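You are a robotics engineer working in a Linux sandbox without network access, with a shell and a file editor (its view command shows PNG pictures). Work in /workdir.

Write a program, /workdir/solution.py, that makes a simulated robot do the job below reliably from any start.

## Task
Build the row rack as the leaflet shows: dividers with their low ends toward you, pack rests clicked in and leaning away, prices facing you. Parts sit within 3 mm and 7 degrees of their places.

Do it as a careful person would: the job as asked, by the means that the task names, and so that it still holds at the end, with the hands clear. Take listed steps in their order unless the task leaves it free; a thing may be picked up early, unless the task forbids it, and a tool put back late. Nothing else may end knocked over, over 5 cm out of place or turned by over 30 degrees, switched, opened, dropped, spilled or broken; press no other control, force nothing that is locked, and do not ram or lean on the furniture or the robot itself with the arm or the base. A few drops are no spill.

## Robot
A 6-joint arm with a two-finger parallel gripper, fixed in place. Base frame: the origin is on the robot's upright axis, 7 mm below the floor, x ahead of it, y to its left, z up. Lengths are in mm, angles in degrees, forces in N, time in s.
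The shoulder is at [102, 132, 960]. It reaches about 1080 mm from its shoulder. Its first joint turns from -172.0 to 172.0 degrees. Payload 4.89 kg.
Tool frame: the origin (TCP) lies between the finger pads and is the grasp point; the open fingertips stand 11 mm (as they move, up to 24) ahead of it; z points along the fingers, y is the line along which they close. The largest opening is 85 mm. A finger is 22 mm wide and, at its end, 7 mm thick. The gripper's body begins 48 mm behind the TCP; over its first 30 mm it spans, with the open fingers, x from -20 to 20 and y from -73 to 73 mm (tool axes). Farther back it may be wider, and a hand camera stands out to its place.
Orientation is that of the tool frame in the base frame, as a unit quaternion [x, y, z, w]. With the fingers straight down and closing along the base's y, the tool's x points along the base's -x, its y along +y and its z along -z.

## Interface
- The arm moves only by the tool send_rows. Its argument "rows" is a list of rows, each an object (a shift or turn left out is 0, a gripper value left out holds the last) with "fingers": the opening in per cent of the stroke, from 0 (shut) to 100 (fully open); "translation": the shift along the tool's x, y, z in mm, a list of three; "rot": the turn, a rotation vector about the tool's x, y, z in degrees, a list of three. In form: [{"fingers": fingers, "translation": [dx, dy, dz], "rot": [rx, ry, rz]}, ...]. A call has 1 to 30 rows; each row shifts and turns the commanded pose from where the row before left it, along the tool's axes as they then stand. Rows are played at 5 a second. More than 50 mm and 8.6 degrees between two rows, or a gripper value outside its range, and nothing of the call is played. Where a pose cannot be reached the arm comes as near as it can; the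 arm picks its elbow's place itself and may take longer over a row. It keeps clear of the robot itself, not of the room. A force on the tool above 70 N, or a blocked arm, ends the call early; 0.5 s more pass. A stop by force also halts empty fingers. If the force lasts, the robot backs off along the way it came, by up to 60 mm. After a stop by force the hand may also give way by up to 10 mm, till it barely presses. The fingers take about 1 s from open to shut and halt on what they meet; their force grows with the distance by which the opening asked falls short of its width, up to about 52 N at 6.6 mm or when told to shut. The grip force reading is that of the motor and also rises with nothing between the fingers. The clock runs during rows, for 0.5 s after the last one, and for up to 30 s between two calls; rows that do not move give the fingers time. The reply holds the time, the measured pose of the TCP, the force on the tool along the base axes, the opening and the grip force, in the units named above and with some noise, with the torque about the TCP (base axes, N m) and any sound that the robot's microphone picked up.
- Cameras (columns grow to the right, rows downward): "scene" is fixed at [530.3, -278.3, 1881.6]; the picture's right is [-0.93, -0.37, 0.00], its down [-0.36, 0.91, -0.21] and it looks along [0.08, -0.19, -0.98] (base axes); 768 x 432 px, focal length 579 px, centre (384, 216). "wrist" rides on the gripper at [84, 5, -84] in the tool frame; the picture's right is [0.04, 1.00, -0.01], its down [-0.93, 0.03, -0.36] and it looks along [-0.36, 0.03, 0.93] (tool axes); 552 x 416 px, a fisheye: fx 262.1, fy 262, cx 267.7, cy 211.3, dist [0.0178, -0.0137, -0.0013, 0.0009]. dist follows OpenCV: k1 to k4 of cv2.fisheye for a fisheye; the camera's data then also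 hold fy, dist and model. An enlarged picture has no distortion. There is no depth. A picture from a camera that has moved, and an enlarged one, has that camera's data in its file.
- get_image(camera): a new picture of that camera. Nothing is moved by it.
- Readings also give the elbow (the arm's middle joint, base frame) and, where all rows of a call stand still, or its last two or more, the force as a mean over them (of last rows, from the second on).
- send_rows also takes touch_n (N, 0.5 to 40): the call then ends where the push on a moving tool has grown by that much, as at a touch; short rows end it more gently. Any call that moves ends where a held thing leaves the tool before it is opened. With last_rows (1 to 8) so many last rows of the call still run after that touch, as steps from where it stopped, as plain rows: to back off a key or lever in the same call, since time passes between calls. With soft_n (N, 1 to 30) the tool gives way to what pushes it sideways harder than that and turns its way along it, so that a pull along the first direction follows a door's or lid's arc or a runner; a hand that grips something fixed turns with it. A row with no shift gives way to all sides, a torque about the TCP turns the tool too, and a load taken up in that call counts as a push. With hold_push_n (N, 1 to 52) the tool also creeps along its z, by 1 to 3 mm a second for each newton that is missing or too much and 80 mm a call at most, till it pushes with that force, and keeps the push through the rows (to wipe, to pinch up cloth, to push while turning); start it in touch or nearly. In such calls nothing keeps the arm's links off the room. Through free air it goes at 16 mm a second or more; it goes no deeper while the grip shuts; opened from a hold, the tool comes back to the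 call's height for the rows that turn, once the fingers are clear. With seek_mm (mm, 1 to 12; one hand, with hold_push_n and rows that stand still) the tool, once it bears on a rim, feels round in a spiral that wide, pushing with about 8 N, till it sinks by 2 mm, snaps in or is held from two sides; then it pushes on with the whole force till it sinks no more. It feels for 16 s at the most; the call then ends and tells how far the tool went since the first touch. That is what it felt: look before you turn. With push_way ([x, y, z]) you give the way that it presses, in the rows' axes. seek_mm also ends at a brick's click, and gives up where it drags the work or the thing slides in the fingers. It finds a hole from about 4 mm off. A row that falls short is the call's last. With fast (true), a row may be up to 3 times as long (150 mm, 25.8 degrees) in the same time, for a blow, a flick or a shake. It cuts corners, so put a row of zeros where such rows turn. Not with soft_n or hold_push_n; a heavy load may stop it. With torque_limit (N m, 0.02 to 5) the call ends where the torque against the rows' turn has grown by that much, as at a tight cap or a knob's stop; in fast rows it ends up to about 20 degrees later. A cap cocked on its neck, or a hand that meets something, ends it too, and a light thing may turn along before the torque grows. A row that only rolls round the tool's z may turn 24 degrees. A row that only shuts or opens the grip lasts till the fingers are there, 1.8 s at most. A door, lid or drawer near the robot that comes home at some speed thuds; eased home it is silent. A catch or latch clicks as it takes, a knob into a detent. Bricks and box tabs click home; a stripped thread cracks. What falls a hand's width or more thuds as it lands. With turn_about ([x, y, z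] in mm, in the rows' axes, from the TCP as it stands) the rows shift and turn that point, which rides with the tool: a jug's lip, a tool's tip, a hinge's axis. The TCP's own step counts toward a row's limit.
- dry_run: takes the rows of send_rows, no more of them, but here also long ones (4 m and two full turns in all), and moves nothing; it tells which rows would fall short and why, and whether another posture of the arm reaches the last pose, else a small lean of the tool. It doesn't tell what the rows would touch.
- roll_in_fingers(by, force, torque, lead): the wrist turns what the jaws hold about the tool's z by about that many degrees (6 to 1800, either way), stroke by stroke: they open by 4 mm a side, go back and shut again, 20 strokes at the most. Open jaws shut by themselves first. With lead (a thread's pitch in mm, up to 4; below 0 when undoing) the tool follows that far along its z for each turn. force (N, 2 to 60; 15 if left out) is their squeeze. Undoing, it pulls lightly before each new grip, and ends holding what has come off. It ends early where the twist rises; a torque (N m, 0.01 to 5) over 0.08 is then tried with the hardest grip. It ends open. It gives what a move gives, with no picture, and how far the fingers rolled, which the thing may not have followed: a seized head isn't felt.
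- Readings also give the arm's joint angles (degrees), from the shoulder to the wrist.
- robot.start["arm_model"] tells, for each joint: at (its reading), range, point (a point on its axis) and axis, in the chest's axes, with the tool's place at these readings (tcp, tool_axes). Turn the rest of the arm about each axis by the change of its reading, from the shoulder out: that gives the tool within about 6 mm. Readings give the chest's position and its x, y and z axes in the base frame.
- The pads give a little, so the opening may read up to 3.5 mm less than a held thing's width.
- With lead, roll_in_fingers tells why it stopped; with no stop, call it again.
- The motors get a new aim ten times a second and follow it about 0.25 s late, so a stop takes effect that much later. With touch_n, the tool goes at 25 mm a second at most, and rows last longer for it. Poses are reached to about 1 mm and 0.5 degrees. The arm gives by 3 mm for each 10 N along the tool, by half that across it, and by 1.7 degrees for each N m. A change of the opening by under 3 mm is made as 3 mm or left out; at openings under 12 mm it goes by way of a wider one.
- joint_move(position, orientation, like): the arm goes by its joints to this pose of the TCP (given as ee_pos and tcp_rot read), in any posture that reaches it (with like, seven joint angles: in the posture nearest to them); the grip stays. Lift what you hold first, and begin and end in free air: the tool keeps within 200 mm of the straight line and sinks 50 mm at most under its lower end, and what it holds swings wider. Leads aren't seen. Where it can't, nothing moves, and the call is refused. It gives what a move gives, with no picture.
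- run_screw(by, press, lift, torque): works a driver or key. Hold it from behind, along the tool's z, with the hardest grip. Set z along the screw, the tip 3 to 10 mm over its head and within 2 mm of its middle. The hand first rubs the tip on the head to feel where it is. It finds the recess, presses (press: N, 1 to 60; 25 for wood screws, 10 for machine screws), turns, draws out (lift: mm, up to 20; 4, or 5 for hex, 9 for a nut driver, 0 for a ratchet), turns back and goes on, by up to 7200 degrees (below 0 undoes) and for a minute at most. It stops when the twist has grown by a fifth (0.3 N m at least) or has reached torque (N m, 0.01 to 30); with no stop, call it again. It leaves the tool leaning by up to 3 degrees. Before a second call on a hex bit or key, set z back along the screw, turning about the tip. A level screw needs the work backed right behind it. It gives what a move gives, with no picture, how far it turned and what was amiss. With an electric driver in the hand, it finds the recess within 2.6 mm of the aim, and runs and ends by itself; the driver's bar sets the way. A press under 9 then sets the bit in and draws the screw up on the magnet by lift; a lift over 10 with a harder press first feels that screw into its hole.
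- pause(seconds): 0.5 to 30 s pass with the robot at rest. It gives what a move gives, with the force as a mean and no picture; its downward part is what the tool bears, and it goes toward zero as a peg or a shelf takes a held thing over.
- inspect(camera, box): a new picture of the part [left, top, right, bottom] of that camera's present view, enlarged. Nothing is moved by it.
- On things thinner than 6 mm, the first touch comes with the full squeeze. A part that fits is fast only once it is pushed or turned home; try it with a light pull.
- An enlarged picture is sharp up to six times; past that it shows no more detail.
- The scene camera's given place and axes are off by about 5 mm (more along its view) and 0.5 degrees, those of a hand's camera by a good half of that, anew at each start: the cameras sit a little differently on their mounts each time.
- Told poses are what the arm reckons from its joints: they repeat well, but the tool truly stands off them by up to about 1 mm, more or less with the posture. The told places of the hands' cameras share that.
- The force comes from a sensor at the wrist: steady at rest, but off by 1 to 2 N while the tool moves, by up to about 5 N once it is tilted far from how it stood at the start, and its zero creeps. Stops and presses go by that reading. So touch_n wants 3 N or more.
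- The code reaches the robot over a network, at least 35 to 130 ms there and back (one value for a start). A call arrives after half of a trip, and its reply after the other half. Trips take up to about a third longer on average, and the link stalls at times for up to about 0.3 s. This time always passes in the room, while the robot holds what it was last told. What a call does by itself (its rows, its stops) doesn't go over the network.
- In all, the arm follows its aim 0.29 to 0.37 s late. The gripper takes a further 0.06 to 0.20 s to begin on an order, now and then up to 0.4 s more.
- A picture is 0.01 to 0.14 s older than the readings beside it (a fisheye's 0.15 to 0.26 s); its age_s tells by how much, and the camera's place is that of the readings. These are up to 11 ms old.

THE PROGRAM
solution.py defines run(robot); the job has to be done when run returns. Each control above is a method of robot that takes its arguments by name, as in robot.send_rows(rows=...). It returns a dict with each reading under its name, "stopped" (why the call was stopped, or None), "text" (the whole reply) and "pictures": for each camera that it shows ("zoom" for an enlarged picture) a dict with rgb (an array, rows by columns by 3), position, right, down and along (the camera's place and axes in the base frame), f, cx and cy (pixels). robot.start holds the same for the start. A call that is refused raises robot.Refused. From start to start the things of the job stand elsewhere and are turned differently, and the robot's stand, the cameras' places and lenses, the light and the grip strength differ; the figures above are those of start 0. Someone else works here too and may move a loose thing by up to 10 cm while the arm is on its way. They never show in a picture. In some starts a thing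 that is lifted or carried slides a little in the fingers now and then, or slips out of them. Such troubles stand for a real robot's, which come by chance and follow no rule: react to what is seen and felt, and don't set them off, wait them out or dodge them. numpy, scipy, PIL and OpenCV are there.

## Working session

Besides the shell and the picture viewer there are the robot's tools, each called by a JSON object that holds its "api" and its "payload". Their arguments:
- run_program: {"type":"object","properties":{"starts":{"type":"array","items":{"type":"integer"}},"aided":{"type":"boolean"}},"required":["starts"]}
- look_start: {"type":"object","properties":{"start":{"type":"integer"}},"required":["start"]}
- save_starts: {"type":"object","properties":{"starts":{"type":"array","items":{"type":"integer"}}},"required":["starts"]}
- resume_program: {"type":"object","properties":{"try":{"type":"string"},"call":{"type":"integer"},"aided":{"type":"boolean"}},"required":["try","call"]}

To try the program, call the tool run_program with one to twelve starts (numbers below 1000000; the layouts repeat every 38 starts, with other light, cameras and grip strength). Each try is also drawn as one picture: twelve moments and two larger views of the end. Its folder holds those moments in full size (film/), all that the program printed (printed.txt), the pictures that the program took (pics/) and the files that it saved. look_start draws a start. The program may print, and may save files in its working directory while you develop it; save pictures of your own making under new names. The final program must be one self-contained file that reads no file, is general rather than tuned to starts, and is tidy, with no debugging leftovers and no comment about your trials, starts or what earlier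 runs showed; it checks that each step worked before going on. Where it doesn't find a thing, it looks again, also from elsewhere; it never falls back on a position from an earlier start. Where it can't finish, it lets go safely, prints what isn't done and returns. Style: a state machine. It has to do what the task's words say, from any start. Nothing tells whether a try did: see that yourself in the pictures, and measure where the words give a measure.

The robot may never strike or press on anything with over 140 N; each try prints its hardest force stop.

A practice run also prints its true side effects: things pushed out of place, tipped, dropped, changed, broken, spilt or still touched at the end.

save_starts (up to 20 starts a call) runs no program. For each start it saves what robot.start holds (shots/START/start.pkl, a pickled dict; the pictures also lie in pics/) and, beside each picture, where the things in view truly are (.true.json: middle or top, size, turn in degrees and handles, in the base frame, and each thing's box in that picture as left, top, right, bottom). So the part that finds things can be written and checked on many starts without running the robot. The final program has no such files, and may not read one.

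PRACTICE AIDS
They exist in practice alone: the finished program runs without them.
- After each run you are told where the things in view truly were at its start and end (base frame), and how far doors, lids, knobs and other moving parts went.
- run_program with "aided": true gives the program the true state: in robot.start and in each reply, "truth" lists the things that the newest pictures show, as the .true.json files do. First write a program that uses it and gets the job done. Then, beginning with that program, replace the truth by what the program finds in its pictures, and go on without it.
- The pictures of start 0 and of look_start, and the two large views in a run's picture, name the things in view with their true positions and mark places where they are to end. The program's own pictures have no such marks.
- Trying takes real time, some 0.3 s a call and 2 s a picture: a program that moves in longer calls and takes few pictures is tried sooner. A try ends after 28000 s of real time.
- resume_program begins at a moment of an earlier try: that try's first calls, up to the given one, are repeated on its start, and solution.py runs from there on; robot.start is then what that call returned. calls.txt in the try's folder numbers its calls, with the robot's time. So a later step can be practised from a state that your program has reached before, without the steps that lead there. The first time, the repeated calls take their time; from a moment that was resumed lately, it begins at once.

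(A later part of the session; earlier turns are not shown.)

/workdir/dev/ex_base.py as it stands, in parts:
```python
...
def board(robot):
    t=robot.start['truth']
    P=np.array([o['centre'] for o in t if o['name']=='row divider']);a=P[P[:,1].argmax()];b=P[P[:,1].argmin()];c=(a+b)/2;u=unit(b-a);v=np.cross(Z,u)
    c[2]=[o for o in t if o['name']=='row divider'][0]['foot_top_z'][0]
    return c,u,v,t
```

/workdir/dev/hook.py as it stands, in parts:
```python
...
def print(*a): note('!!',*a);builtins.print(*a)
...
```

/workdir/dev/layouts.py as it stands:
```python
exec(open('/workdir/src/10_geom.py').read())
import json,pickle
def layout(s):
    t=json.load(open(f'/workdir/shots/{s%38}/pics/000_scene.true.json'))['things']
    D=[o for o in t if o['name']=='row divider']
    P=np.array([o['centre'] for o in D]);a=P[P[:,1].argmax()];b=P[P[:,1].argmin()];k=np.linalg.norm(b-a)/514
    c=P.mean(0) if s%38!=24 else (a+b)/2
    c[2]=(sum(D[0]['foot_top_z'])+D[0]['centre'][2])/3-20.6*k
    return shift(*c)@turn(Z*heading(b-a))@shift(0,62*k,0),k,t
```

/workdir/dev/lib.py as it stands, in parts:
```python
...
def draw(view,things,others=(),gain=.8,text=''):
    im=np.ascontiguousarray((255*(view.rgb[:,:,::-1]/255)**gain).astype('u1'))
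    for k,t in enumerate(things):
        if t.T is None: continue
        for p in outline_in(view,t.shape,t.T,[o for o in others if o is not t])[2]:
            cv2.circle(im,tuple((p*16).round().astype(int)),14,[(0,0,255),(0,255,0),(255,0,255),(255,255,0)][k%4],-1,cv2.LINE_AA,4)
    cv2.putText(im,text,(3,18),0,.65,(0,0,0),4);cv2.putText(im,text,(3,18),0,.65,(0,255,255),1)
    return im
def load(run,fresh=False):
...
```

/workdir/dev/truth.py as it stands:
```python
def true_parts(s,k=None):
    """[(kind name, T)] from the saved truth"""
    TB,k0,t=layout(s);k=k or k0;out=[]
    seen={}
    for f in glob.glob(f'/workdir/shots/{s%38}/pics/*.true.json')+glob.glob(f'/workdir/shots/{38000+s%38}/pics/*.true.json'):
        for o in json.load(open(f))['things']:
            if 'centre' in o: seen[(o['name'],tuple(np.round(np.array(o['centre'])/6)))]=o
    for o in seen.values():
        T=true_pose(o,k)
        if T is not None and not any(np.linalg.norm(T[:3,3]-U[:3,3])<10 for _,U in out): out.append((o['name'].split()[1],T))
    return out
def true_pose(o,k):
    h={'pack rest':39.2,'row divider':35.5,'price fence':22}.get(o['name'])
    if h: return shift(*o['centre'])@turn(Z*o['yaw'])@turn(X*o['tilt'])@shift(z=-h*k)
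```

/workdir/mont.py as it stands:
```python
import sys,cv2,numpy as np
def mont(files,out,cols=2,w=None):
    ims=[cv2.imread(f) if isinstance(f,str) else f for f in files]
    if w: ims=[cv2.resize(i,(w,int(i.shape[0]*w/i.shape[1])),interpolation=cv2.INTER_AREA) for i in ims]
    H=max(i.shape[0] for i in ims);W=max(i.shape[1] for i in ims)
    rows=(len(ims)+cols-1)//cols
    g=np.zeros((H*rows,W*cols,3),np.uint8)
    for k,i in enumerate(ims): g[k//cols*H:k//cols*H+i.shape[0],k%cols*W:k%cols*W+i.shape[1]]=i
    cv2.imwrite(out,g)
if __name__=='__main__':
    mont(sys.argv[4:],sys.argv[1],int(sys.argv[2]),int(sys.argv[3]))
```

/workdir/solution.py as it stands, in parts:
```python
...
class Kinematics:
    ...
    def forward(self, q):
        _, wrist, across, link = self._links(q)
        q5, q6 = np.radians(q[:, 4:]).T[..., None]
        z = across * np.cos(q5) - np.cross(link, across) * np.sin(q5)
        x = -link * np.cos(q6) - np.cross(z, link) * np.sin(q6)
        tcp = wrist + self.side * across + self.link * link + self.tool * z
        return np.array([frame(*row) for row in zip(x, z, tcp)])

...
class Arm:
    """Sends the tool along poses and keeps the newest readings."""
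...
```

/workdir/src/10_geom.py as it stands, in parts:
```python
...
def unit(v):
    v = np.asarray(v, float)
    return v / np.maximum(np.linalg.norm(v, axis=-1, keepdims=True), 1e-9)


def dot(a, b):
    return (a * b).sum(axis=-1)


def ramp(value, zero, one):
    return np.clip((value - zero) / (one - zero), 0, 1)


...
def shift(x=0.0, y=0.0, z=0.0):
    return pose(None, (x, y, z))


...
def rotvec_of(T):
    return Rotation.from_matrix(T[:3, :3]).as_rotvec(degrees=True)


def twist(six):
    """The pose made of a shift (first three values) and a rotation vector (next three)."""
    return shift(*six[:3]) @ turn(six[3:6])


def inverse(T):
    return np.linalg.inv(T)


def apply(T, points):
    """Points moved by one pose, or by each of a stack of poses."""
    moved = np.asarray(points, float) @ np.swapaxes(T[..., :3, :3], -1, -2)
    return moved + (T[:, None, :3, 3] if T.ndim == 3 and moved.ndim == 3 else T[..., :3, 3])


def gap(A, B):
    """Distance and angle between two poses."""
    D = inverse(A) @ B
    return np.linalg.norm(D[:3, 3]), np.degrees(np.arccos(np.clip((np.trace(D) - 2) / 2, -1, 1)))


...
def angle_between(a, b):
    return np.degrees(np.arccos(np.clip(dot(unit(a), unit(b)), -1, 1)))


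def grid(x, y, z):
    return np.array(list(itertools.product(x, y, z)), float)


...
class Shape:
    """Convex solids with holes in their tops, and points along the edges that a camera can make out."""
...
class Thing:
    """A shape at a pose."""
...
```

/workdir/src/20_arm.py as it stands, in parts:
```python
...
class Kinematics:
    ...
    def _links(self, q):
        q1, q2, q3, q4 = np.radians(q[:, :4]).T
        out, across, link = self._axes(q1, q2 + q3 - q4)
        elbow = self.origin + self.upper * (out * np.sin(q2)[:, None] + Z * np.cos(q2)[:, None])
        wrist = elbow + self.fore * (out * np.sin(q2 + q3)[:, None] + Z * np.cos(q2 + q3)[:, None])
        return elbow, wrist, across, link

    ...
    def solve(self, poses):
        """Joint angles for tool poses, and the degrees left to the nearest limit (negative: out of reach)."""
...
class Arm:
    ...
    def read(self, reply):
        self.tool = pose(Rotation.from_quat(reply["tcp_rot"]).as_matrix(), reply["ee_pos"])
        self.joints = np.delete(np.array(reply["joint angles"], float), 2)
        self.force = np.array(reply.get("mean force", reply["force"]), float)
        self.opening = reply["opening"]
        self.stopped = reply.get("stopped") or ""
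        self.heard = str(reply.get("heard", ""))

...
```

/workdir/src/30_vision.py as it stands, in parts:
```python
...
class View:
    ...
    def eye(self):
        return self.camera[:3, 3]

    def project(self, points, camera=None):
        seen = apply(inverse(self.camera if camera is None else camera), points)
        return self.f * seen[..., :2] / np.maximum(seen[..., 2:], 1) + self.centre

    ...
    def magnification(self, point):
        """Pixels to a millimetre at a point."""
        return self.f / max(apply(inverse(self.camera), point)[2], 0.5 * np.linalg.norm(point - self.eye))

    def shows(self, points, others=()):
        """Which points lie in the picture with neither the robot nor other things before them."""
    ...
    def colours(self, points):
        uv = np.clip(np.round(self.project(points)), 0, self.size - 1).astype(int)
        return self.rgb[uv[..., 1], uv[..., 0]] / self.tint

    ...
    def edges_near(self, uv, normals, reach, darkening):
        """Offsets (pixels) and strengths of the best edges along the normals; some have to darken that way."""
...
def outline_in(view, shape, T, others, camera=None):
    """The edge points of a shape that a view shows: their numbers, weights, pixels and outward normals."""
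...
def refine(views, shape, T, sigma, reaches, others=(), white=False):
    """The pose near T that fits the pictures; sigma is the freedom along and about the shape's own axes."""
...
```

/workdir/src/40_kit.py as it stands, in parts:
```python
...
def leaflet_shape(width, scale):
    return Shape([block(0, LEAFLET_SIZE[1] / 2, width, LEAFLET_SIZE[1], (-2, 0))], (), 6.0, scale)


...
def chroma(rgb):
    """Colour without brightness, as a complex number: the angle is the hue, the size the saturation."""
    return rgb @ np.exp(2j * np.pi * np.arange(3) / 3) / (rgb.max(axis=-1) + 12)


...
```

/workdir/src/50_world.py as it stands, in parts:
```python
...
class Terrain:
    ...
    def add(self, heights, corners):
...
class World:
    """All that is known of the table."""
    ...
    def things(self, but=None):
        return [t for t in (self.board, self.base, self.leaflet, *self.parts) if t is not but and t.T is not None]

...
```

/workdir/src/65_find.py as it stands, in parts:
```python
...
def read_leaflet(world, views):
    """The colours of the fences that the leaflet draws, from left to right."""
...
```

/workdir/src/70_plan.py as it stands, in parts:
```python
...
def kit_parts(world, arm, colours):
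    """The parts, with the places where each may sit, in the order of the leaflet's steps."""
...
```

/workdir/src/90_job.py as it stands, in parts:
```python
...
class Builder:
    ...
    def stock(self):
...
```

```bash
cd /workdir; cut -c1-190 runs/024_start38000/trace.txt | sed -n 1,118p | grep -v '^ *[0-9.]*   match.*\[2,'
```

```text
   0.0 SURVEY  real 0
  21.7 STOCK  real 21
  70.4   hues [-157.02   43.64  112.91]
  70.4 CHOOSE  real 89
  70.4 LOCATE 0 real 89
 110.4   match 0.88 [35, 36, 37] [-308.2   68.1   -4.1   59.9 -110.3  -78.7] vs guess [-1.   1.8 -1.4  1.3  0.2 -0.2]
 110.4 TAKE 0 real 110
 110.4   plan grip 8 w 33 cost 1 tilt 40 -> stop [  81. -219.   -6.] tilt 41 2.1s
 119.3   still True 38 0.95
 122.7      #72 13 {'touch_n': 6} [-0.1  0.1 -0.5] F [ 0.3  2.4 -2.1] o 45.2  
 124.0      #73 1  [-0.1  0.1 -0.4] F [ 0.1  2.6 -2. ] o 34.0  
 125.8      #74 4 {'touch_n': 15} [-0.3  0.  17.3] F [ 0.7  2.7 -2.6] o 34.0  
 125.8   took [ 0.2  0.  -0.3  0.  -0.   0. ]
 125.8 PUT 0 real 121
 131.4   load 0.89 [39] in tool [ 0.4 -0.4 -0.5  0.1 -0.  -0.1]
 132.9      #77 3  [-0.3  0.2 21.2] F [ 1.4  0.1 -3.8] o 34.0  
 135.0      #78 7 {'touch_n': 6} [-0.6  0.4  5.4] F [ 1.   0.3 -3.6] o 34.0  
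 136.1      #79 2 {'touch_n': 6} [ 0.1 -0.3  2.5] F [ 1.6  0.2 -3.7] o 34.0  
 137.2      #80 6 {'touch_n': 4} [ 0.4 -0.2  1.5] F [ 1.5 -0.5 -3.1] o 34.0 stopped in row 3: the force on the tool ch 
 137.2   lower True [ 0.4  1.4 -0.7  0.1  0.  -0.2]
 138.3      #81 1  [ 0.4 -0.2  1.5] F [ 1.5 -0.3 -3.4] o 45.6  
 140.2      #82 6  [ 0.3 -0.3 41.8] F [ 0.5  0.2 -4.2] o 45.6  
 140.2 LOCATE 0 real 132
 148.4   match 0.91 [40, 41, 42] [  80.7 -220.4   -5.1   97.6  -55.4  -40.5] vs guess [ 0.2  0.1  1.1  0.3  0.3 -0.5]
 148.4   off place [ 0.6  1.5  0.4  0.4  0.3 -0.7]
 148.4 TAKE 0 real 138
 148.4   plan grip 31 w 33 cost 19 tilt 47 -> stop [ 231. -151.  -15.] tilt 61 1.8s
 157.0   still True 43 0.96
 160.2      #91 12 {'touch_n': 6} [-0.1  0.1  0.1] F [ 0.  -1.5  2.1] o 45.2  
 161.7      #92 1  [-0.1  0.   0.2] F [ 0.3 -1.5  2.4] o 34.0  
 163.5      #93 4 {'touch_n': 15} [ 0.1 -0.3 17.6] F [-0.5 -0.7  1.4] o 34.0  
 163.5   took [-0.1  0.   0.2  0.  -0.1  0. ]
 163.5 PUT 0 real 148
 171.9   host True [44] [0.78 0.28 0.35] [-0.7  1.1  0.  -0.  -0.  -0. ]
 171.9   load 0.87 [45] in tool [ 0.8 -0.1 -0.9 -0.1 -0.9  0.1]
 173.5      #98 3  [ 0.4  0.1 32.2] F [ 0.3  2.7 -0.2] o 34.0  
 175.4      #99 6 {'touch_n': 6} [ 0.3  0.3 16.3] F [ 1.3  2.5 -0.3] o 34.0  
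 176.5      #100 2 {'touch_n': 6} [-0.3 -0.7 13.4] F [1.2 2.4 0.8] o 34.0  
 178.6      #101 10 {'touch_n': 6} [-0.3 -0.8  2.2] F [0.8 2.2 0.4] o 34.0 stopped in row 7: the force on the tool ch 
 178.6   lower True [ 0.2  0.6  2.3 -0.2  0.3  0.4]
 179.9      #102 1  [-0.4 -0.8  2.3] F [ 1.5  2.6 -0.6] o 45.6  
 182.0      #103 7  [-0.4 -1.  41.7] F [ 0.7  1.9 -0.6] o 45.6  
 182.0 LOCATE 0 real 163
 189.8   match 0.91 [46, 47, 48] [ 230.8 -152.   -13.7    0.1   -1.8  179.9] vs guess [ 0.5  0.3 -1.4 -0.9 -0.4 -0.4]
 189.8   off place [ 0.7  1.   0.9 -1.1 -0.1 -0.1]
 189.8 TAKE 0 real 170
 189.8   plan grip 914 w 33 cost 0 tilt 1 -> home [100.  18. -10.] tilt 0 0.7s
 199.9   still True 49 0.86
 203.3      #113 13 {'touch_n': 6} [0.1 0.  0.6] F [-0.9 -0.2  1.3] o 45.2  
 204.8      #114 1  [0.1 0.  0.8] F [-0.9 -0.4  1.3] o 34.0  
 206.7      #115 4 {'touch_n': 15} [-0.  -0.2 18.5] F [-1.1 -0.4 -0.9] o 34.0  
 206.7   took [-0.1  0.   0.8  0.  -0.1  0. ]
 206.7 PUT 0 real 182
 214.7   host True [50] [0.97 0.35 0.3 ] [-0.1 -0.   0.  -0.  -0.  -0. ]
 214.7   load 0.91 [51] in tool [ 1.5  0.  -1.5 -0.   1.   0. ]
 216.4      #120 3  [ 0.4 -0.1 32.5] F [-1.3 -0.2  0.1] o 34.0  
 218.3      #121 6 {'touch_n': 6} [ 0.4  0.3 16. ] F [-0.9 -0.4  0.2] o 34.0  
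 219.4      #122 2 {'touch_n': 6} [-0.2 -0.9 13.3] F [-0.5 -0.7 -0.1] o 34.0  
 220.9      #123 10 {'touch_n': 6} [-0.2  0.   9.3] F [-0.7 -1.1 -0.8] o 34.0 stopped in row 5: the force on the tool ch 
 238.7      #124 5 {'hold_push_n': 9, 'seek_mm': 4} [ 2.1 -1.5  2.2] F [-0.6 -1.   7.3] o 34.0  
 238.7   lower True [ 2.1 -1.6  2.2 -0.  -0.1 -1.6]
 240.4      #125 5 {'hold_push_n': 20} [ 2.1 -1.5  2. ] F [-2.6  0.2 17.2] o 34.0  
 242.1      #126 5 {'hold_push_n': 30} [ 2.1 -1.1  1.8] F [-3.6  2.  28. ] o 34.0  
 243.8      #127 5 {'hold_push_n': 40} [ 2.4 -1.3  0.9] F [-5.8  5.8 37. ] o 34.0  snap
 245.1      #128 3  [ 2.3 -1.4  0.9] F [-1.2 -0.8 18.9] o 34.0  
 246.4      #129 3  [ 2.3 -1.5  0.9] F [-0.  -3.1  9.5] o 34.0  
 247.7      #130 3  [ 2.3 -1.5  0.9] F [-1.9 -3.3  4.1] o 34.0  
 249.5      #131 8 {'touch_n': 4} [ 2.2 -1.7  0.9] F [-1.  -3.1 -0.9] o 34.0 stopped in row 6: the force on the tool ch 
 249.5   click True
 250.6      #132 1  [ 1.4 -2.7  0.7] F [-1.1 -1.2 -1. ] o 46.3  
 252.7      #133 7  [ 2.1 -2.8 41.4] F [-1.1 -0.5 -0.4] o 46.3  
 252.7 LOCATE 0 real 231
 260.4   match 0.86 [52, 53, 54] [103.   14.2  -8.9  -1.   -0.1  -1.8] vs guess [-0.  -1.8  0.1 -1.4 -0.1 -0. ]
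 260.4   host True [52, 53, 54] [0.98 0.98 0.42] [ 2.  -2.2  0.1 -0.  -0.  -0.6]
 260.4   off place [ 0.   0.3  0.9 -1.  -0.2 -1.1]
 260.4 CHOOSE 0 real 238
 260.4 LOCATE 1 real 238
 269.8   match 0.90 [55, 56, 57] [379.2 -12.9  -4.4  90.6 -71.7 -54.9] vs guess [-1.4 -3.8  1.4 -1.7  0.5 -2.5]
 269.8 TAKE 1 real 246
 269.8   plan grip 94 w 33 cost 4 tilt 3 -> stop [  68. -206.   -6.] tilt 1 3.6s
 278.6   still True 58 0.92
 282.0      #148 13 {'touch_n': 6} [0.9 0.2 0.9] F [-0.9 -0.6  0.8] o 45.2  
 284.0      #149 1  [0.9 0.2 1. ] F [-1.  -0.5  1. ] o 34.0  
 285.8      #150 4 {'touch_n': 15} [ 0.5  0.2 18.6] F [-1.  -0.3 -0.8] o 34.0  
 285.8   took [0.9 0.  1.  0.  0.  0. ]
 285.8 PUT 1 real 281
 291.2   load 0.94 [59] in tool [-0.5 -0.5  1.6 -0.1  3.1  0.3]
 296.2   load 0.73 [60, 61] in tool [ 0.8 -0.2 -2.1  0.2 -0.4  0.2]
 302.4      #157 3  [ 1.  -0.2 22.5] F [-0.1 -0.3 -0.5] o 34.0  
 304.5      #158 7 {'touch_n': 6} [1.  0.1 6.7] F [-0.9 -0.2 -0.5] o 34.0  
 305.6      #159 2 {'touch_n': 6} [-0.7 -0.   3.6] F [-1.  -0.6 -0.5] o 34.0  
 306.7      #160 6 {'touch_n': 4} [-0.4  0.   2.5] F [-1.2 -1.   0.9] o 34.0 stopped in row 3: the force on the tool ch 
 306.7   lower True [-0.3  2.4 -0.6  0.1 -0.1  0. ]
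 308.0      #161 1  [-0.4  0.   2.5] F [-1.2 -1.   0.4] o 45.6  
 309.9      #162 6  [-0.4 -0.3 42.6] F [-0.8 -0.4 -1. ] o 45.6  
 309.9 LOCATE 1 real 303
 316.6   match 0.89 [62, 63, 64] [  67.3 -206.3   -5.1  105.5  -27.9  -20.8] vs guess [-0.  -1.   0.7 -0.   0.1 -0.4]
 316.6   off place [-0.3  1.4  0.   0.1 -0.1 -0.4]
 316.6 TAKE 1 real 309
 316.6   plan grip 30 w 33 cost 19 tilt 47 -> stop [ 231. -151.  -15.] tilt 61 1.5s
 320.8   still True 65 0.96
```

```bash
cd /workdir && sed -n '119,$p' runs/024_start38000/trace.txt | grep -E "seek|lower|host|load|off place|!!|snap|click|price|still|FINISH" | cut -c1-150 | awk 'NR>8' | sed 's/  */ /g' | head -120
```

```text
 413.8 #205 5 {'hold_push_n': 9, 'seek_mm': 4} [-1.3 1.3 2.2] F [-0.9 -0.5 7.1] o 34.0 
 413.8 lower True [-1.5 -1.2 2.4 -2.1 0.2 0.5]
 417.2 #207 5 {'hold_push_n': 30} [-1.6 -0.1 0.8] F [-0.9 16.4 27.8] o 34.0 snap
 423.1 click True
 433.6 host True [74, 75, 76] [0.96 0.96 0.49] [-2. -2.4 0.1 -0. -0. -0.2]
 433.6 off place [ 0.1 -0. 1.2 -1.1 0.1 1.2]
 452.3 still True 80 0.95
 466.9 load 0.94 [81] in tool [-0.6 -0.3 0.4 0. -0.3 -0. ]
 472.8 lower True [ 0.5 0.8 -0.7 -0.2 -0.1 -0.1]
 483.9 off place [-0.1 1.4 0.1 1. 0.1 -0.1]
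 491.6 still True 85 0.96
 504.9 host True [86] [0.83 0.33 0.43] [ 0.4 0.8 0. -0. -0. 0.2]
 504.9 load 0.85 [87] in tool [ 0.2 -0.2 -1.1 -0.1 -1.1 0. ]
 529.5 #258 5 {'hold_push_n': 9, 'seek_mm': 4} [-0.4 -1.8 0.9] F [0.1 2.8 6.6] o 34.0 
 529.5 lower True [ 0.2 0.2 1.8 -1.9 0.9 1.3]
 544.8 off place [ 0.7 1.6 0.8 -1.1 0.1 0.3]
 554.8 still True 91 0.86
 570.0 host True [92] [0.97 0.97 0.97] [ 0.8 0.3 0. -0. 0. -0.1]
 570.0 load 0.92 [93] in tool [ 1.2 -0. -1.6 -0.1 -0.1 0.1]
 581.2 #284 5 {'hold_push_n': 9, 'seek_mm': 4} [-0.7 1.9 1.8] F [-1.7 -0.6 6.4] o 34.0 stopped in row 5: it sank and bears again, 
 581.2 lower True [-0.3 1.6 1.8 -0.3 -0.3 0.2]
 586.3 #287 5 {'hold_push_n': 40} [-0.4 2.1 0.3] F [-8.2 4.8 37.9] o 34.0 snap
 592.5 click False
 606.2 off place [-0.3 0.2 1. -0.9 0.4 1.2]
 610.5 still True 97 0.93
 619.1 host True [98] [0.96 0.96 0.96] [-0.7 0. 0. -0. -0. 0.2]
 619.1 load 0.93 [99] in tool [ 1.1 0.3 -1.2 -0.1 1.1 0.1]
 625.7 lower True [-0.2 0.5 2.6 0. 0.2 0.2]
 629.1 #315 5 {'hold_push_n': 30} [0.2 1.2 1.1] F [-2.5 0.4 26.4] o 34.0 snap
 635.2 click True
 647.2 host True [100, 101, 102] [0.97 0.97 0.91] [ 0.1 -0.1 0. -0. 0. 0. ]
 647.2 off place [-0.3 -0. 1. -1.1 0.4 0.7]
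 663.1 still True 106 0.95
 677.9 host True [107] [0.98 0.98 0.34] [-0.1 0.4 -0. -0. -0. 0.1]
 684.7 lower True [ 0.8 -0.2 -0.1 0.1 -0.6 0.1]
 696.6 host True [108, 109, 110] [0.89 0.89 0.58] [-0.2 -0.5 -0. -0. 0. 0. ]
 696.6 off place [ 0.7 -0.2 0.2 -0.1 -0. 0. ]
 709.0 still True 114 0.95
 725.2 host True [115] [0.96 0.96 0.66] [-0. 0.2 -0. -0. -0. 0. ]
 732.9 lower True [ 0.6 0.3 0.3 0.1 -0.3 0.1]
 743.6 host True [116, 117, 118] [0.99 0.99 0.7 ] [ 0. -0.3 0. -0. 0. 0. ]
 743.6 off place [ 0.6 0.2 0.2 -0. -0.1 0. ]
 761.1 still True 122 0.86
 775.5 host True [123] [0.96 0.48 0.23] [-0.8 -0. 0. -0. -0. 0. ]
 782.3 lower True [ 0.7 -0.3 0.4 -0. -0.4 -0.1]
 794.2 host True [124, 125, 126] [0.94 0.94 0.63] [-0.2 -0.6 0.1 -0. -0. -0.1]
 794.2 off place [ 0.5 -0.1 0.5 0.1 -0.1 0.1]
 806.8 still True 130 0.95
 821.8 host True [131] [0.92 0.92 0.63] [ 0.8 0.8 0. -0. 0. 0. ]
 828.7 lower True [ 0.8 -0.2 0.3 -0.2 -0.2 -0.3]
 839.7 host True [132, 133, 134] [0.91 0.91 0.72] [-0.7 -0.4 0. -0. -0. 0. ]
 839.7 off place [ 0.3 -0.1 0.2 0.2 -0.2 -0.2]
 848.1 price -2.8
 851.1 still True 138 0.95
 865.2 host True [139] [0.96 0.51 0.18] [ 1. 0.8 -0. -0. -0. 0. ]
 872.1 lower True [ 0.4 0.3 0. -0. -0.1 -0.1]
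 882.7 price 1.0
 882.7 host True [140, 141, 142] [0.93 0.93 0.59] [-0.5 -0.1 -0. -0. -0. -0.1]
 882.7 off place [ 0.5 -0.8 -0.6 -2.8 -0.2 0.1]
 891.7 price 3.0
 898.8 still True 146 0.94
 913.7 host True [147] [0.9 0.89 0.55] [-0.7 -0.3 0. 0. -0. 0.1]
 922.6 #477 5 {'hold_push_n': 9, 'seek_mm': 4} [ 0.4 0.4 -0.4] F [-2. 0.4 5. ] o 3.6 stopped in row 5: it sank and bears again, 
 922.6 lower True [ 0.4 0.2 -0.4 -0.3 -0. -0.1]
 934.4 price -2.8
 934.4 host True [148, 149, 150] [0.94 0.94 0.71] [ 1.1 0.2 0. -0. -0. -0. ]
 934.4 off place [-0.6 -0.2 -0.2 2.1 -0.3 -0. ]
 943.5 price 2.4
 951.1 still True 154 0.94
 965.8 host True [155] [0.77 0.79 0.75] [-0.8 -0.1 0. -0. 0. -0.1]
 978.4 #505 5 {'hold_push_n': 9, 'seek_mm': 4} [ 2.3 -1.4 -0.2] F [-1.8 -0.3 6.5] o 3.6 stopped in row 5: it sank and bears again, 
 978.4 lower True [ 2.5 -1. -0.2 0.4 -0.2 0. ]
 989.7 price -0.3
 989.7 !! LOCATE: it can't be seen which face of the fence has the price
1076.8 !! SEARCH: a fence is nowhere to be seen
1173.7 !! SEARCH: a fence is nowhere to be seen
1173.7 FINISH real 1153
1173.7 !! Not fitted: fence
```

```bash
cd /workdir && grep -n -B3 -A1 '!!' runs/024_start42/trace.txt | head -30 | cut -c1-170; grep -n -i "reach" runs/024_start42/calls.txt | head -3 | cut -c1-400; tail -45 runs/024_start38000/trace.txt | head -12 | cut -c1-170
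```

```text
27- 113.9      #71 12 {'touch_n': 6} [-0.4  0.6  8.4] F [ 0.5  2.6 -2. ] o 45.1  
28- 115.2      #72 1  [-0.5  0.6  8.4] F [ 0.6  2.6 -2.1] o 57.3  
29- 117.3      #73 7  [-0.2  0.6 48. ] F [ 0.6  2.4 -2.4] o 57.3  
30: 117.3 !! TAKE: the arm fell short of its aim
31- 117.3 CHOOSE 0 real 112
--
37- 137.0      #82 12 {'touch_n': 6} [-0.3  0.2  6.5] F [ 0.7  2.3 -2.4] o 45.1  
38- 138.3      #83 1  [-0.3  0.2  6.5] F [ 0.7  2.6 -2. ] o 57.3  
39- 140.4      #84 7  [-0.2  0.2 45.9] F [ 0.6  2.4 -2.5] o 57.3  
40: 140.4 !! TAKE: the arm fell short of its aim
41- 140.4 CHOOSE 0 real 128
--
126- 316.4      #175 2 {'touch_n': 6} [ 0.   0.2 13.9] F [ 0.6  2.2 -2.3] o 34.6  
127- 319.1      #176 10 {'touch_n': 6} [ 0.  -0.1  9.2] F [ 0.3  2.2 -1. ] o 34.6  
128- 331.8      #177 5 {'hold_push_n': 9, 'seek_mm': 4} [-0.1  0.1  6.8] F [ 0.5  2.2 -1.7] o 34.6  
129: 331.8 !! PUT: the arm fell short of its aim
130- 331.8 PUT 1 real 284
--
135- 338.6      #183 2 {'touch_n': 6} [ 0.5  0.4 13.1] F [ 0.9  2.2 -2.3] o 34.6  
136- 341.4      #184 10 {'touch_n': 6} [0.4 0.1 9.3] F [-0.2  2.3  1.4] o 34.6  
137- 354.0      #185 5 {'hold_push_n': 9, 'seek_mm': 4} [ 0.5 -0.2  8.3] F [ 0.2  2.2 -0.8] o 34.6  
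138: 354.0 !! PUT: the arm fell short of its aim
139- 354.0 PUT 1 real 308
--
144- 360.8      #191 2 {'touch_n': 6} [ 0.3  0.  13.4] F [ 0.8  1.8 -1.8] o 34.6  
145- 363.5      #192 10 {'touch_n': 6} [ 0.2 -0.1  9.3] F [ 0.7  2.1 -2. ] o 34.6  
146- 376.2      #193 5 {'hold_push_n': 9, 'seek_mm': 4} [ 0.2 -0.1  6.1] F [ 0.8  2.1 -2. ] o 34.6  
147: 376.2 !! PUT: the arm fell short of its aim
148- 376.2 PUT 1 real 326
--
 998.0   match 0.55 [159, 160, 161] [101.8 -60.6 -12.1  -0.1   6.5 179.2] vs guess [  -0.3   -1.2   -2.6   -0.1   -6.1 -179.8]
 998.0 SEARCH 9 real 959
1006.2   match 0.08 [162, 163, 164] [119.3 -70.1   0.8 -88.1  -1.1  -1.7] vs guess [  37.2   -1.4   43.7 -126.5   -0.1  124.5]
1006.2   match 0.19 [162, 163, 164] [ 95.4 -67.5  12.8 -96.2  -0.1  -0.9] vs guess [  8.1 -14.4   5.8  -6.4   3.   -0.5]
1006.2   match 0.00 [162, 163, 164] None vs guess None
1006.2   match 0.00 [162, 163, 164] None vs guess None
1006.2   match 0.35 [162, 163, 164] [ 94.3 -67.5  -4.5  37.6  16.  175.1] vs guess [ -4.8  -2.6 -14.7   3.7  53.7   1. ]
1006.2   match 0.46 [162, 163, 164] [ 94.1 -38.8  -1.6   4.1 -48.6 170.9] vs guess [-50.9  14.9   8.7 124.2  -5.4  61.2]
1006.2   match 0.00 [162, 163, 164] None vs guess None
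1006.2   match 0.00 [162, 163, 164] None vs guess None
1029.2   match 0.29 [165, 166, 167] [101.4 -45.2 -13.5  21.4   1.1  -2.2] vs guess [  -8.1   11.3   -6.5   -2.8   16.1 -178.9]
1076.8   match 0.02 [168, 171, 174, 177] [ 121.8  -12.3   21.7   13.4 -121.6  118.3] vs guess [ -4.6 -19.4   6.   -1.2  -0.9 -13.3]
```

```bash
cd /workdir && cat >> dev/lib.py <<'E'
def world_at(L,i):
    """world as it was when picture i was taken"""
    e=L['log'][i];w=World(e['world'][0],L['scale']);w.board.T=e['world'][1];w.leaflet=Thing(leaflet_shape(420,L['leaflet'][1]),L['leaflet'][0]);w.clutter=L['clutter']
    w.parts=kit_parts(w,L['arm'],L['colours'])
    for p,T in zip(w.parts,e['world'][2]): p.T=T
    return w,(w.parts[e['part']] if e['part'] is not None else None)
def six(D): return np.r_[D[:3,3],rotvec_of(D)].round(1)
E
cat > dev/v.py <<'E'
exec(open('/workdir/dev/lib.py').read())
# v.py run "indices" cols [o] : logged pictures, with the part's pose as known at the next picture
L=load(sys.argv[1]);ims=[];idx=list(eval(sys.argv[2]));sc=float(sys.argv[5]) if len(sys.argv)>5 else .7
for i in idx:
    v=L['view'](i);th=[]
    if len(sys.argv)>4 and sys.argv[4]=='o':
        w,p=world_at(L,i);e=L['log'][i];th=[Thing(p.shape,e['tool']@e['load']) if e['load'] is not None else p]
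    ims.append(cv2.resize(draw(v,th,text=f'{i} {v.tag}'),None,fx=sc*552/v.size[0],fy=sc*552/v.size[0],interpolation=cv2.INTER_AREA))
mont(ims,'/tmp/m.png',int(sys.argv[3]))
E
python dev/v.py 024_start38000 "[156,157,158,52,53,54,100,101]" 4; sed -n '68,73p' runs/024_start42/calls.txt | cut -c1-300; grep -n "match.*156" runs/024_start38000/trace.txt
```

```text
68 102.6 s inspect
69 111.3 s send_rows
70 111.3 s inspect
71 113.9 s send_rows
72 115.2 s send_rows
73 117.3 s send_rows
440: 989.7   match 0.75 [156, 157, 158] [102.1 -59.4  -9.5  -0.3   0.4 179.3] vs guess [   0.1   -0.9   -0.8   -0.    -0.9 -179.9]
```

View /tmp/m.png

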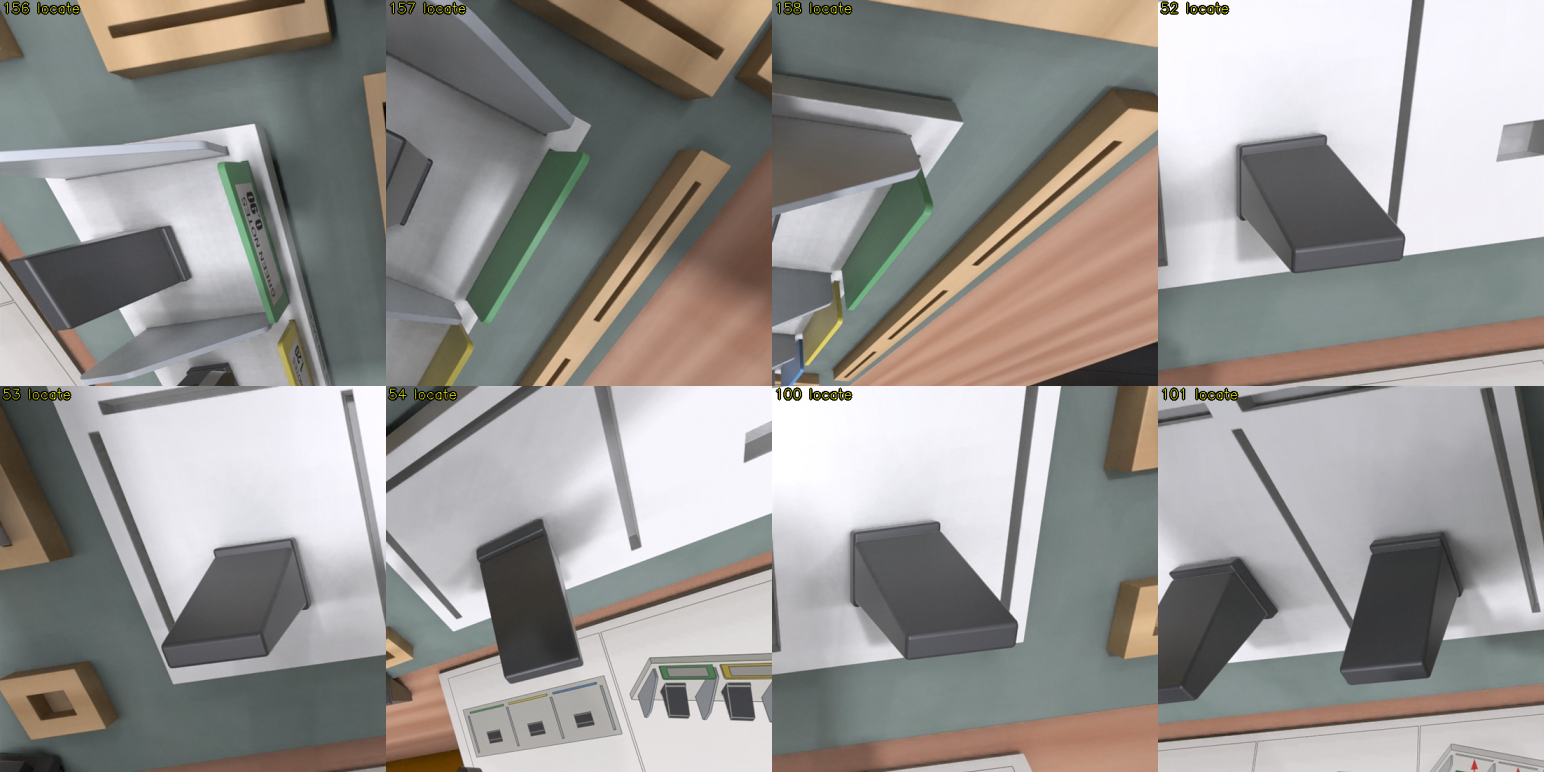

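```bash
cd /workdir && cat > dev/t_rest.py <<'E'
exec(open('/workdir/dev/lib.py').read())
def make(p,k):
    hw,y0,y1,y2,y3,zt,fw,f0,f1,fz,tw,t0,t1,tz,zt2=p
    wedge=[(x,y,z) for x in (-hw,hw) for y,z in ((y0,fz),(y1,fz),(y2,zt),(y3,zt2))]
    tenon=np.vstack([grid((-tw,tw),(t0,t1),(tz+1.5,10)),grid((1-tw,tw-1),(t0+1,t1-1),[tz])])
    return Shape([wedge,grid((-fw,fw),(f0,f1),(10,fz)),tenon],(),1.0,k)
P=np.array([16.6,-12,10.9,13.9,4.8,77.6,16.95,-14.95,14.95,17.2,9.5,-6.65,6.65,0,77.6])+.003
sets=[]
for run in sys.argv[1:]:
    L=load(run);k=L['scale'];log=L['log'];i=0
    while i<len(log)-3:
        if log[i]['tag']=='locate' and log[i]['part']<3:
            w,_=world_at(L,i+3);p=w.parts[log[i]['part']];vs=[L['view'](j) for j in range(i,i+3)];i+=3
            h=[h for h in p.homes if gap(h.T,p.T)[0]<3]
            sets.append([vs,h[0].T if h else p.T,bool(h),w.things(p),k])
        else: i+=1
print(len(sets),sum(s[2] for s in sets))
for reach in (2,1.5,1,1,.7,.7):
    H=np.eye(len(P))*.5;g=np.zeros(len(P));rms=[]
    for S in sets:
        vs,T,fixed,others,k=S;sh=make(P,k)
        D=[]
        for e in np.eye(len(P)):
            q=make(P+1e-4*e,k).points;D.append(((q[KDTree(q).query(sh.points)[1]]-sh.points)/1e-4).clip(-1.1,1.1))
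        D+=[np.tile(e,(len(sh.points),1)) for e in np.eye(3)]+[np.cross(np.radians(e),sh.points) for e in np.eye(3)]
        J=[];r=[];W=[]
        for v in vs:
            c,wt,uv,n=outline_in(v,sh,T,others);z=v.magnification(T[:3,3]);o,st=v.edges_near(uv,n,reach*z,np.zeros(len(c),bool))
            J.append(np.column_stack([dot(v.project(apply(T,sh.points[c]+.01*d[c]))-uv,n)/z/.01 for d in D]));r.append(o/z);W.append(wt**2*ramp(st,.1,.5)/(1+(o/z/.5/reach)**2)**2)
        J,r,W=np.vstack(J),np.concatenate(r),np.concatenate(W);A=J.T*W@J;b=J.T*W@r;n=len(P)
        A[n:,n:]+=np.diag([1e4,1e4,1e4,1e4,1e4,.1] if fixed else [.1]*6);Ai=np.linalg.inv(A[n:,n:]);H+=A[:n,:n]-A[:n,n:]@Ai@A[n:,:n];g+=b[:n]-A[:n,n:]@Ai@b[n:];S.append((Ai,A[n:,:n],b[n:]));rms.append(np.sqrt(W@r**2/W.sum()))
    d=np.linalg.solve(H,g);P=P+d
    for S in sets:
        Ai,C,b=S.pop();S[1]=S[1]@twist(Ai@(b-C@d))
    print(P,np.mean(rms).round(3))
for vs,T,fixed,others,k in sets:
    if fixed: print(six(inverse(T)@refine(vs,make(P,k),T,(5,5,5,8,8,8),(3,2,1.5,1),others)))
E
python dev/t_rest.py 024_start38000 024_start42
cat > dev/t_hue.py <<'E'
exec(open('/workdir/dev/lib.py').read())
for d in sorted(glob.glob('runs/02[23]*'))[::1]:
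    L=load(d[5:]);k=L['scale'];w=World(L['base'],k);w.board.T=L['board'];Ts,LT,ls=pickle.load(open(d+'/stock.pkl','rb'));w.leaflet=Thing(leaflet_shape(420,ls),LT)
    vs=L['tagged']('survey','over','tile')[2:];C=read_leaflet(w,vs);o=d[-2:]
    for c,T in zip(C,Ts[7:]):
        if T is None: continue
        rows=[]
        for v in vs[:-4]:
            f=unit(T[:3,3]-v.eye)@T[:3,1];p=apply(T,k*grid(range(-30,31,4),[-2*np.sign(f)],range(20,33,3)))
            if abs(f)>.25 and v.shows(p,[w.board]).all(): rows.append((f>0,chroma(v.colours(p)).mean()))
        o+=' | %4.0f:'%np.angle(c,deg=True)
        for side in (0,1):
            z=np.array([r[1] for r in rows if r[0]==side])
            o+=(' %4.0f %.2f-%.2f'%(np.angle(z.mean(),deg=True),abs(z).min(),abs(z).max()) if len(z) else ' '*15)
    m=np.concatenate([chroma(v.colours(p[v.shows(p)])) for v in vs[:4] for p in [apply(w.board.T,grid(range(-100,100,9),[-100],[-17]))]]).mean()
    print(o,'mat %.0f %.2f'%(np.angle(m,deg=True),abs(m)))
E
python dev/t_hue.py | sort -u -k1,1
```

```text
20 5
[ 16.7  -11.84  11.62  14.5    5.95  77.8   16.81 -14.83  15.02  17.27   9.47  -6.37   6.82   0.16  77.78] 0.376
[ 16.75 -11.75  11.8   14.73   6.47  77.9   16.76 -14.77  15.04  17.32   9.47  -6.32   6.88   0.24  77.87] 0.283
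[ 16.77 -11.71  11.85  14.74   6.66  77.96  16.73 -14.74  15.05  17.35   9.47  -6.34   6.91   0.29  77.93] 0.217
[ 16.79 -11.67  11.89  14.73   6.77  78.02  16.72 -14.72  15.05  17.38   9.47  -6.34   6.95   0.33  77.98] 0.213
[ 16.8  -11.67  11.9   14.7    6.81  78.06  16.71 -14.71  15.07  17.41   9.47  -6.36   6.98   0.35  78.03] 0.169
[ 16.8  -11.66  11.92  14.67   6.84  78.1   16.7  -14.7   15.08  17.43   9.47  -6.36   7.02   0.38  78.08] 0.167
[-0.2  0.1  0.5 -0.4  0.  -0.6]
[ 0.1 -0.2  0.9 -0.4 -0.   0.3]
[-0.3 -0.   0.7 -0.2  0.3 -0.1]
[-0.3 -0.1  0.6 -0.2  0.4 -0.1]
[-0.   0.5  0.1 -0.6  0.2 -0.2]
00 | -155: -149 0.36-0.39   35 0.10-0.13 |   44:   48 0.56-0.60   42 0.06-0.08 |  112:  113 0.32-0.35   64 0.12-0.12 mat 158 0.09
02 | -147: -153 0.48-0.52   33 0.12-0.13 |   51:   48 0.70-0.74   41 0.13-0.17 |   95:  115 0.42-0.44   42 0.16-0.17 mat 134 0.11
07 | -153: -130 0.16-0.16   29 0.06-0.12 |   52:   27 0.66-0.66   31 0.12-0.15 mat 16 0.54
09 | -142: -155 0.45-0.45                |   45:   45 0.62-0.65                |  120:  115 0.43-0.43                mat 159 0.10
11 | -153: -153 0.35-0.45   35 0.08-0.09 |   54:   47 0.58-0.64   37 0.14-0.17 |  119:  108 0.36-0.41   47 0.08-0.09 mat 146 0.10
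12 | -152:                               |   54:   42 0.57-0.58                |  130:  110 0.38-0.38                mat 165 0.09
17 | -164: -158 0.37-0.37   17 0.07-0.08 |   47:   40 0.54-0.56   32 0.05-0.05 |  110:  108 0.36-0.38   23 0.09-0.11 mat 149 0.10
19 | -157: -147 0.32-0.44   42 0.06-0.07 |   51:   49 0.72-0.76   35 0.11-0.14 |  120:  119 0.42-0.44                mat 169 0.10
23 | -160: -160 0.42-0.43   31 0.11-0.15 |   50:   42 0.61-0.67   30 0.12-0.17 |  112:  101 0.41-0.46   48 0.08-0.09 mat 147 0.09
30 | -148: -152 0.34-0.40   33 0.10-0.12 |   43:   48 0.57-0.57   32 0.13-0.13 |  112:  106 0.33-0.36   36 0.09-0.12 mat 159 0.09
35 | -163: -149 0.39-0.40   43 0.05-0.06 |   49:   49 0.56-0.56   31 0.08-0.10 |  113:  110 0.32-0.35   34 0.10-0.12 mat 147 0.08
```

```bash
cd /workdir && cat > /tmp/a.py <<'E'
exec(open('/workdir/dev/lib.py').read())
for run in ('024_start42','024_start38000'):
  L=load(run);K=L['arm'].kinematics;seen=set()
  for i,e in enumerate(L['log']):
    if e['tag'] in('take','put'):
        T=shift(z=-33)@e['tool'];q,sp=K.solve(T[None]);el,wr,ac,li=K._links(q);w=wr[0]-K.origin
        key=tuple((q[0]/3).round())
        if key not in seen and np.hypot(*w[:2])<420: print(run[-2:],i,e['tag'],q[0].round(),sp.round(),'far %.0f up %.0f'%(np.hypot(*w[:2]),w[2]),'tilt %.0f'%angle_between(T[:3,2],-Z))
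        seen.add(key)
print(K.low,K.high,K.origin,K.upper,K.fore,K.side,K.link,K.tool)
E
python /tmp/a.py; grep -n -E "still|!!|plan" runs/024_start42/trace.txt | head -24 | cut -c1-120
```

```text
42 38 take [-65.  47. 146. 229.  44. 135.] [3.] far 221 up -93 tilt 56
42 42 take [-70.  48. 150. 229.  42. 129.] [5.] far 192 up -88 tilt 55
42 46 take [-44.  23. 125. 153.  86. -39.] [36.] far 373 up 61 tilt 7
42 47 put [ -8.  18. 137. 157.  96.  66.] [24.] far 296 up 51 tilt 6
42 51 take [ 23.  37. 131. 154. 152. -74.] [10.] far 339 up -46 tilt 63
42 52 put [-48.  34. 156. 230.  67. -25.] [5.] far 168 up -33 tilt 45
42 57 take [-34.  13. 127. 141.  90. 161.] [12.] far 348 up 113 tilt 1
42 67 put [-51.  48. 156. 252.  61. -24.] [4.] far 153 up -74 tilt 53
42 83 put [-51.  49. 156. 253.  62. -24.] [5.] far 154 up -76 tilt 54
00 44 put [-84.  50. 125. 233.  66. -15.] [21.] far 363 up -119 tilt 61
00 65 take [-47.  43. 126. 209. 117.  29.] [21.] far 362 up -75 tilt 46
00 66 put [-84.  50. 124. 233.  66. 166.] [7.] far 365 up -120 tilt 61
00 85 take [-74.  42. 135. 213.  57. 144.] [9.] far 306 up -76 tilt 48
00 86 put [-84.  50. 124. 233.  66. -14.] [21.] far 363 up -119 tilt 61
[-167.5  -92.5   14.   -63.5   18.  -172.5] [167.5 109.5 161.5 270.5 162.  172.5] [ 59.9   0.1 959.9] 425.0240427611781 391.97439936501854 133.98725966497588 100.01163120832052 242.04027579597363
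25: 102.5   plan grip 211 w 34 cost 40 tilt 55 -> stop [ 233. -152.  -15.] tilt 53 1.5s
26: 111.3   still True 38 0.95
30: 117.3 !! TAKE: the arm fell short of its aim
35: 126.1   plan grip 147 w 34 cost 40 tilt 55 -> stop [ 233. -152.  -15.] tilt 53 1.5s
36: 134.2   still True 42 0.87
40: 140.4 !! TAKE: the arm fell short of its aim
45: 149.3   plan grip 348 w 34 cost 14 tilt 7 -> stop [  82. -221.   -6.] tilt 7 4.1s
46: 160.3   still True 46 0.92
64: 189.5   plan grip 35 w 34 cost 24 tilt 63 -> stop [ 233. -152.  -15.] tilt 45 2.2s
65: 197.8   still True 51 0.90
84: 230.6   plan grip 914 w 34 cost 0 tilt 1 -> home [101.  18. -10.] tilt 0 0.7s
85: 237.5   still True 57 0.85
115: 287.4   plan grip 33 w 34 cost 22 tilt 63 -> stop [ 233. -152.  -15.] tilt 53 1.4s
116: 295.4   still True 66 0.90
129: 331.8 !! PUT: the arm fell short of its aim
138: 354.0 !! PUT: the arm fell short of its aim
147: 376.2 !! PUT: the arm fell short of its aim
156: 398.6 !! PUT: the arm fell short of its aim
165: 420.8 !! PUT: the arm fell short of its aim
174: 443.0 !! PUT: the arm fell short of its aim
183: 465.4 !! PUT: the arm fell short of its aim
192: 486.1 !! PUT: the arm fell short of its aim
201: 508.5 !! PUT: the arm fell short of its aim
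210: 530.7 !! PUT: the arm fell short of its aim
```

```bash
cd /workdir && cat > dev/reach.py <<'E'
import pickle,time
def run(robot):
    arm=Arm(robot);K=arm.kinematics;rng=np.random.default_rng(int(arm.tool[0,3]*10));out=[]
    for n in range(260):
        far=rng.uniform(110,340);up=40;q1=arm.joints[0]+rng.uniform(-70,50);tilt=rng.uniform(-75,60)
        b=(far**2+up**2-K.upper**2-K.fore**2)/(2*K.upper*K.fore);q3=np.arccos(b);q2=np.arctan2(far,up)-np.arctan2(K.fore*np.sin(q3),K.upper+K.fore*b)
        q2,q3=np.degrees([q2,q3]);q=np.array([q1,q2,q3,q2+q3-tilt,rng.uniform(30,150),arm.joints[5]+rng.uniform(-80,80)])
        T=K.forward(q[None])[0];P=list(K.forward(np.linspace(arm.joints,q,5))[1:])+[shift(z=-8*i)@T for i in range(1,27)]
        rows=[{"translation":(inverse(a)@b)[:3,3].tolist(),"rot":rotvec_of(inverse(a)@b).tolist()} for a,b in zip([arm.aim,*P],P)]
        try: r=robot.dry_run(rows=rows);r.pop('pictures',0)
        except robot.Refused as e: r=dict(text=str(e))
        out.append((far,tilt,q,P,r))
    pickle.dump((robot.start,out),open('reach.pkl','wb'))
E
cat src/*.py dev/reach.py > solution.py
```

```text
(no output)
```

{"api": "run_program", "payload": {"starts": [42,38000], "aided": true}}

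```text
start 42: the program ran to its end; ended at 16 s after 260 calls; force stops 0; side effects: none; picture: runs/025_start42/film.png
truly, at the start (base frame, mm): row divider middle [722.0, 314.0, 796.0], turned 166.0 degrees; row divider middle [711.0, 268.0, 796.0], turned 166.0 degrees; row divider middle [609.0, -139.0, 796.0], turned 166.0 degrees; row divider middle [598.0, -185.0, 796.0], turned 166.0 degrees; price fence middle [581.0, 84.0, 782.0], turned 76.0 degrees; price fence middle [552.0, -32.0, 782.0], turned 76.0 degrees; price fence middle [610.0, 199.0, 782.0], turned 76.0 degrees; pack rest middle [815.0, 351.0, 761.0], turned -156.0 degrees; pack rest middle [675.0, -209.0, 764.0], turned 158.0 degrees; pack rest middle [514.0, -234.0, 756.0], turned -95.0 degrees; row rack parts board middle [688.0, 57.0, 761.0], turned -104.0 degrees; row rack base middle [720.0, 49.0, 766.0], turned -104.0 degrees; row rack leaflet middle [948.0, -10.0, 883.0], turned -105.0 degrees
truly, at the end (base frame, mm): row divider middle [722.0, 314.0, 796.0], turned 166.0 degrees; row divider middle [711.0, 268.0, 796.0], turned 166.0 degrees; row divider middle [609.0, -139.0, 796.0], turned 166.0 degrees; row divider middle [598.0, -185.0, 796.0], turned 166.0 degrees; price fence middle [581.0, 84.0, 782.0], turned 76.0 degrees; price fence middle [552.0, -32.0, 782.0], turned 76.0 degrees; price fence middle [610.0, 199.0, 782.0], turned 76.0 degrees; pack rest middle [815.0, 351.0, 761.0], turned -156.0 degrees; pack rest middle [675.0, -209.0, 764.0], turned 158.0 degrees; pack rest middle [514.0, -234.0, 756.0], turned -95.0 degrees; row rack parts board middle [688.0, 57.0, 761.0], turned -104.0 degrees; row rack base middle [720.0,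 49.0, 766.0], turned -104.0 degrees; row rack leaflet middle [948.0, -10.0, 883.0], turned -105.0 degrees

start 38000: the program ran to its end; ended at 14 s after 260 calls; force stops 0; side effects: none; picture: runs/025_start38000/film.png
truly, at the start (base frame, mm): row divider middle [820.0, -406.0, 793.0], turned 123.0 degrees; row divider middle [781.0, -432.0, 793.0], turned 123.0 degrees; row divider middle [435.0, -659.0, 793.0], turned 123.0 degrees; row divider middle [396.0, -685.0, 793.0], turned 123.0 degrees; price fence middle [566.0, -453.0, 777.0], turned 43.0 degrees; price fence middle [466.0, -543.0, 780.0], turned 33.0 degrees; price fence middle [662.0, -414.0, 780.0], turned 33.0 degrees; pack rest middle [973.0, -484.0, 754.0], turned 90.0 degrees; pack rest middle [477.0, -850.0, 759.0], turned 20.0 degrees; pack rest middle [346.0, -770.0, 754.0], turned 134.0 degrees; yellow t-shirt middle [309.0, -913.0, 784.0], its own corners (two of the hem, then the upper outer ends) [[271.0, -838.0, 748.0], [336.0, -904.0, 748.0], [233.0, -982.0, 748.0], [339.0, -824.0, 748.0]], the middle of its top edge [300.0, -1024.0, 754.0], 17% lying open
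truly, at the end (base frame, mm): row divider middle [820.0, -406.0, 793.0], turned 123.0 degrees; row divider middle [781.0, -432.0, 793.0], turned 123.0 degrees; row divider middle [435.0, -659.0, 793.0], turned 123.0 degrees; row divider middle [396.0, -685.0, 793.0], turned 123.0 degrees; price fence middle [566.0, -453.0, 777.0], turned 43.0 degrees; price fence middle [466.0, -543.0, 780.0], turned 33.0 degrees; price fence middle [662.0, -414.0, 780.0], turned 33.0 degrees; pack rest middle [973.0, -484.0, 754.0], turned 90.0 degrees; pack rest middle [477.0, -850.0, 759.0], turned 20.0 degrees; pack rest middle [346.0, -770.0, 754.0], turned 134.0 degrees; yellow t-shirt middle [309.0, -913.0, 784.0], its own corners (two of the hem, then the upper outer ends) [[271.0, -838.0, 748.0], [336.0, -904.0, 748.0], [233.0, -982.0, 748.0], [339.0, -824.0, 748.0]], the middle of its top edge [300.0, -1024.0, 754.0], 17% lying open
```

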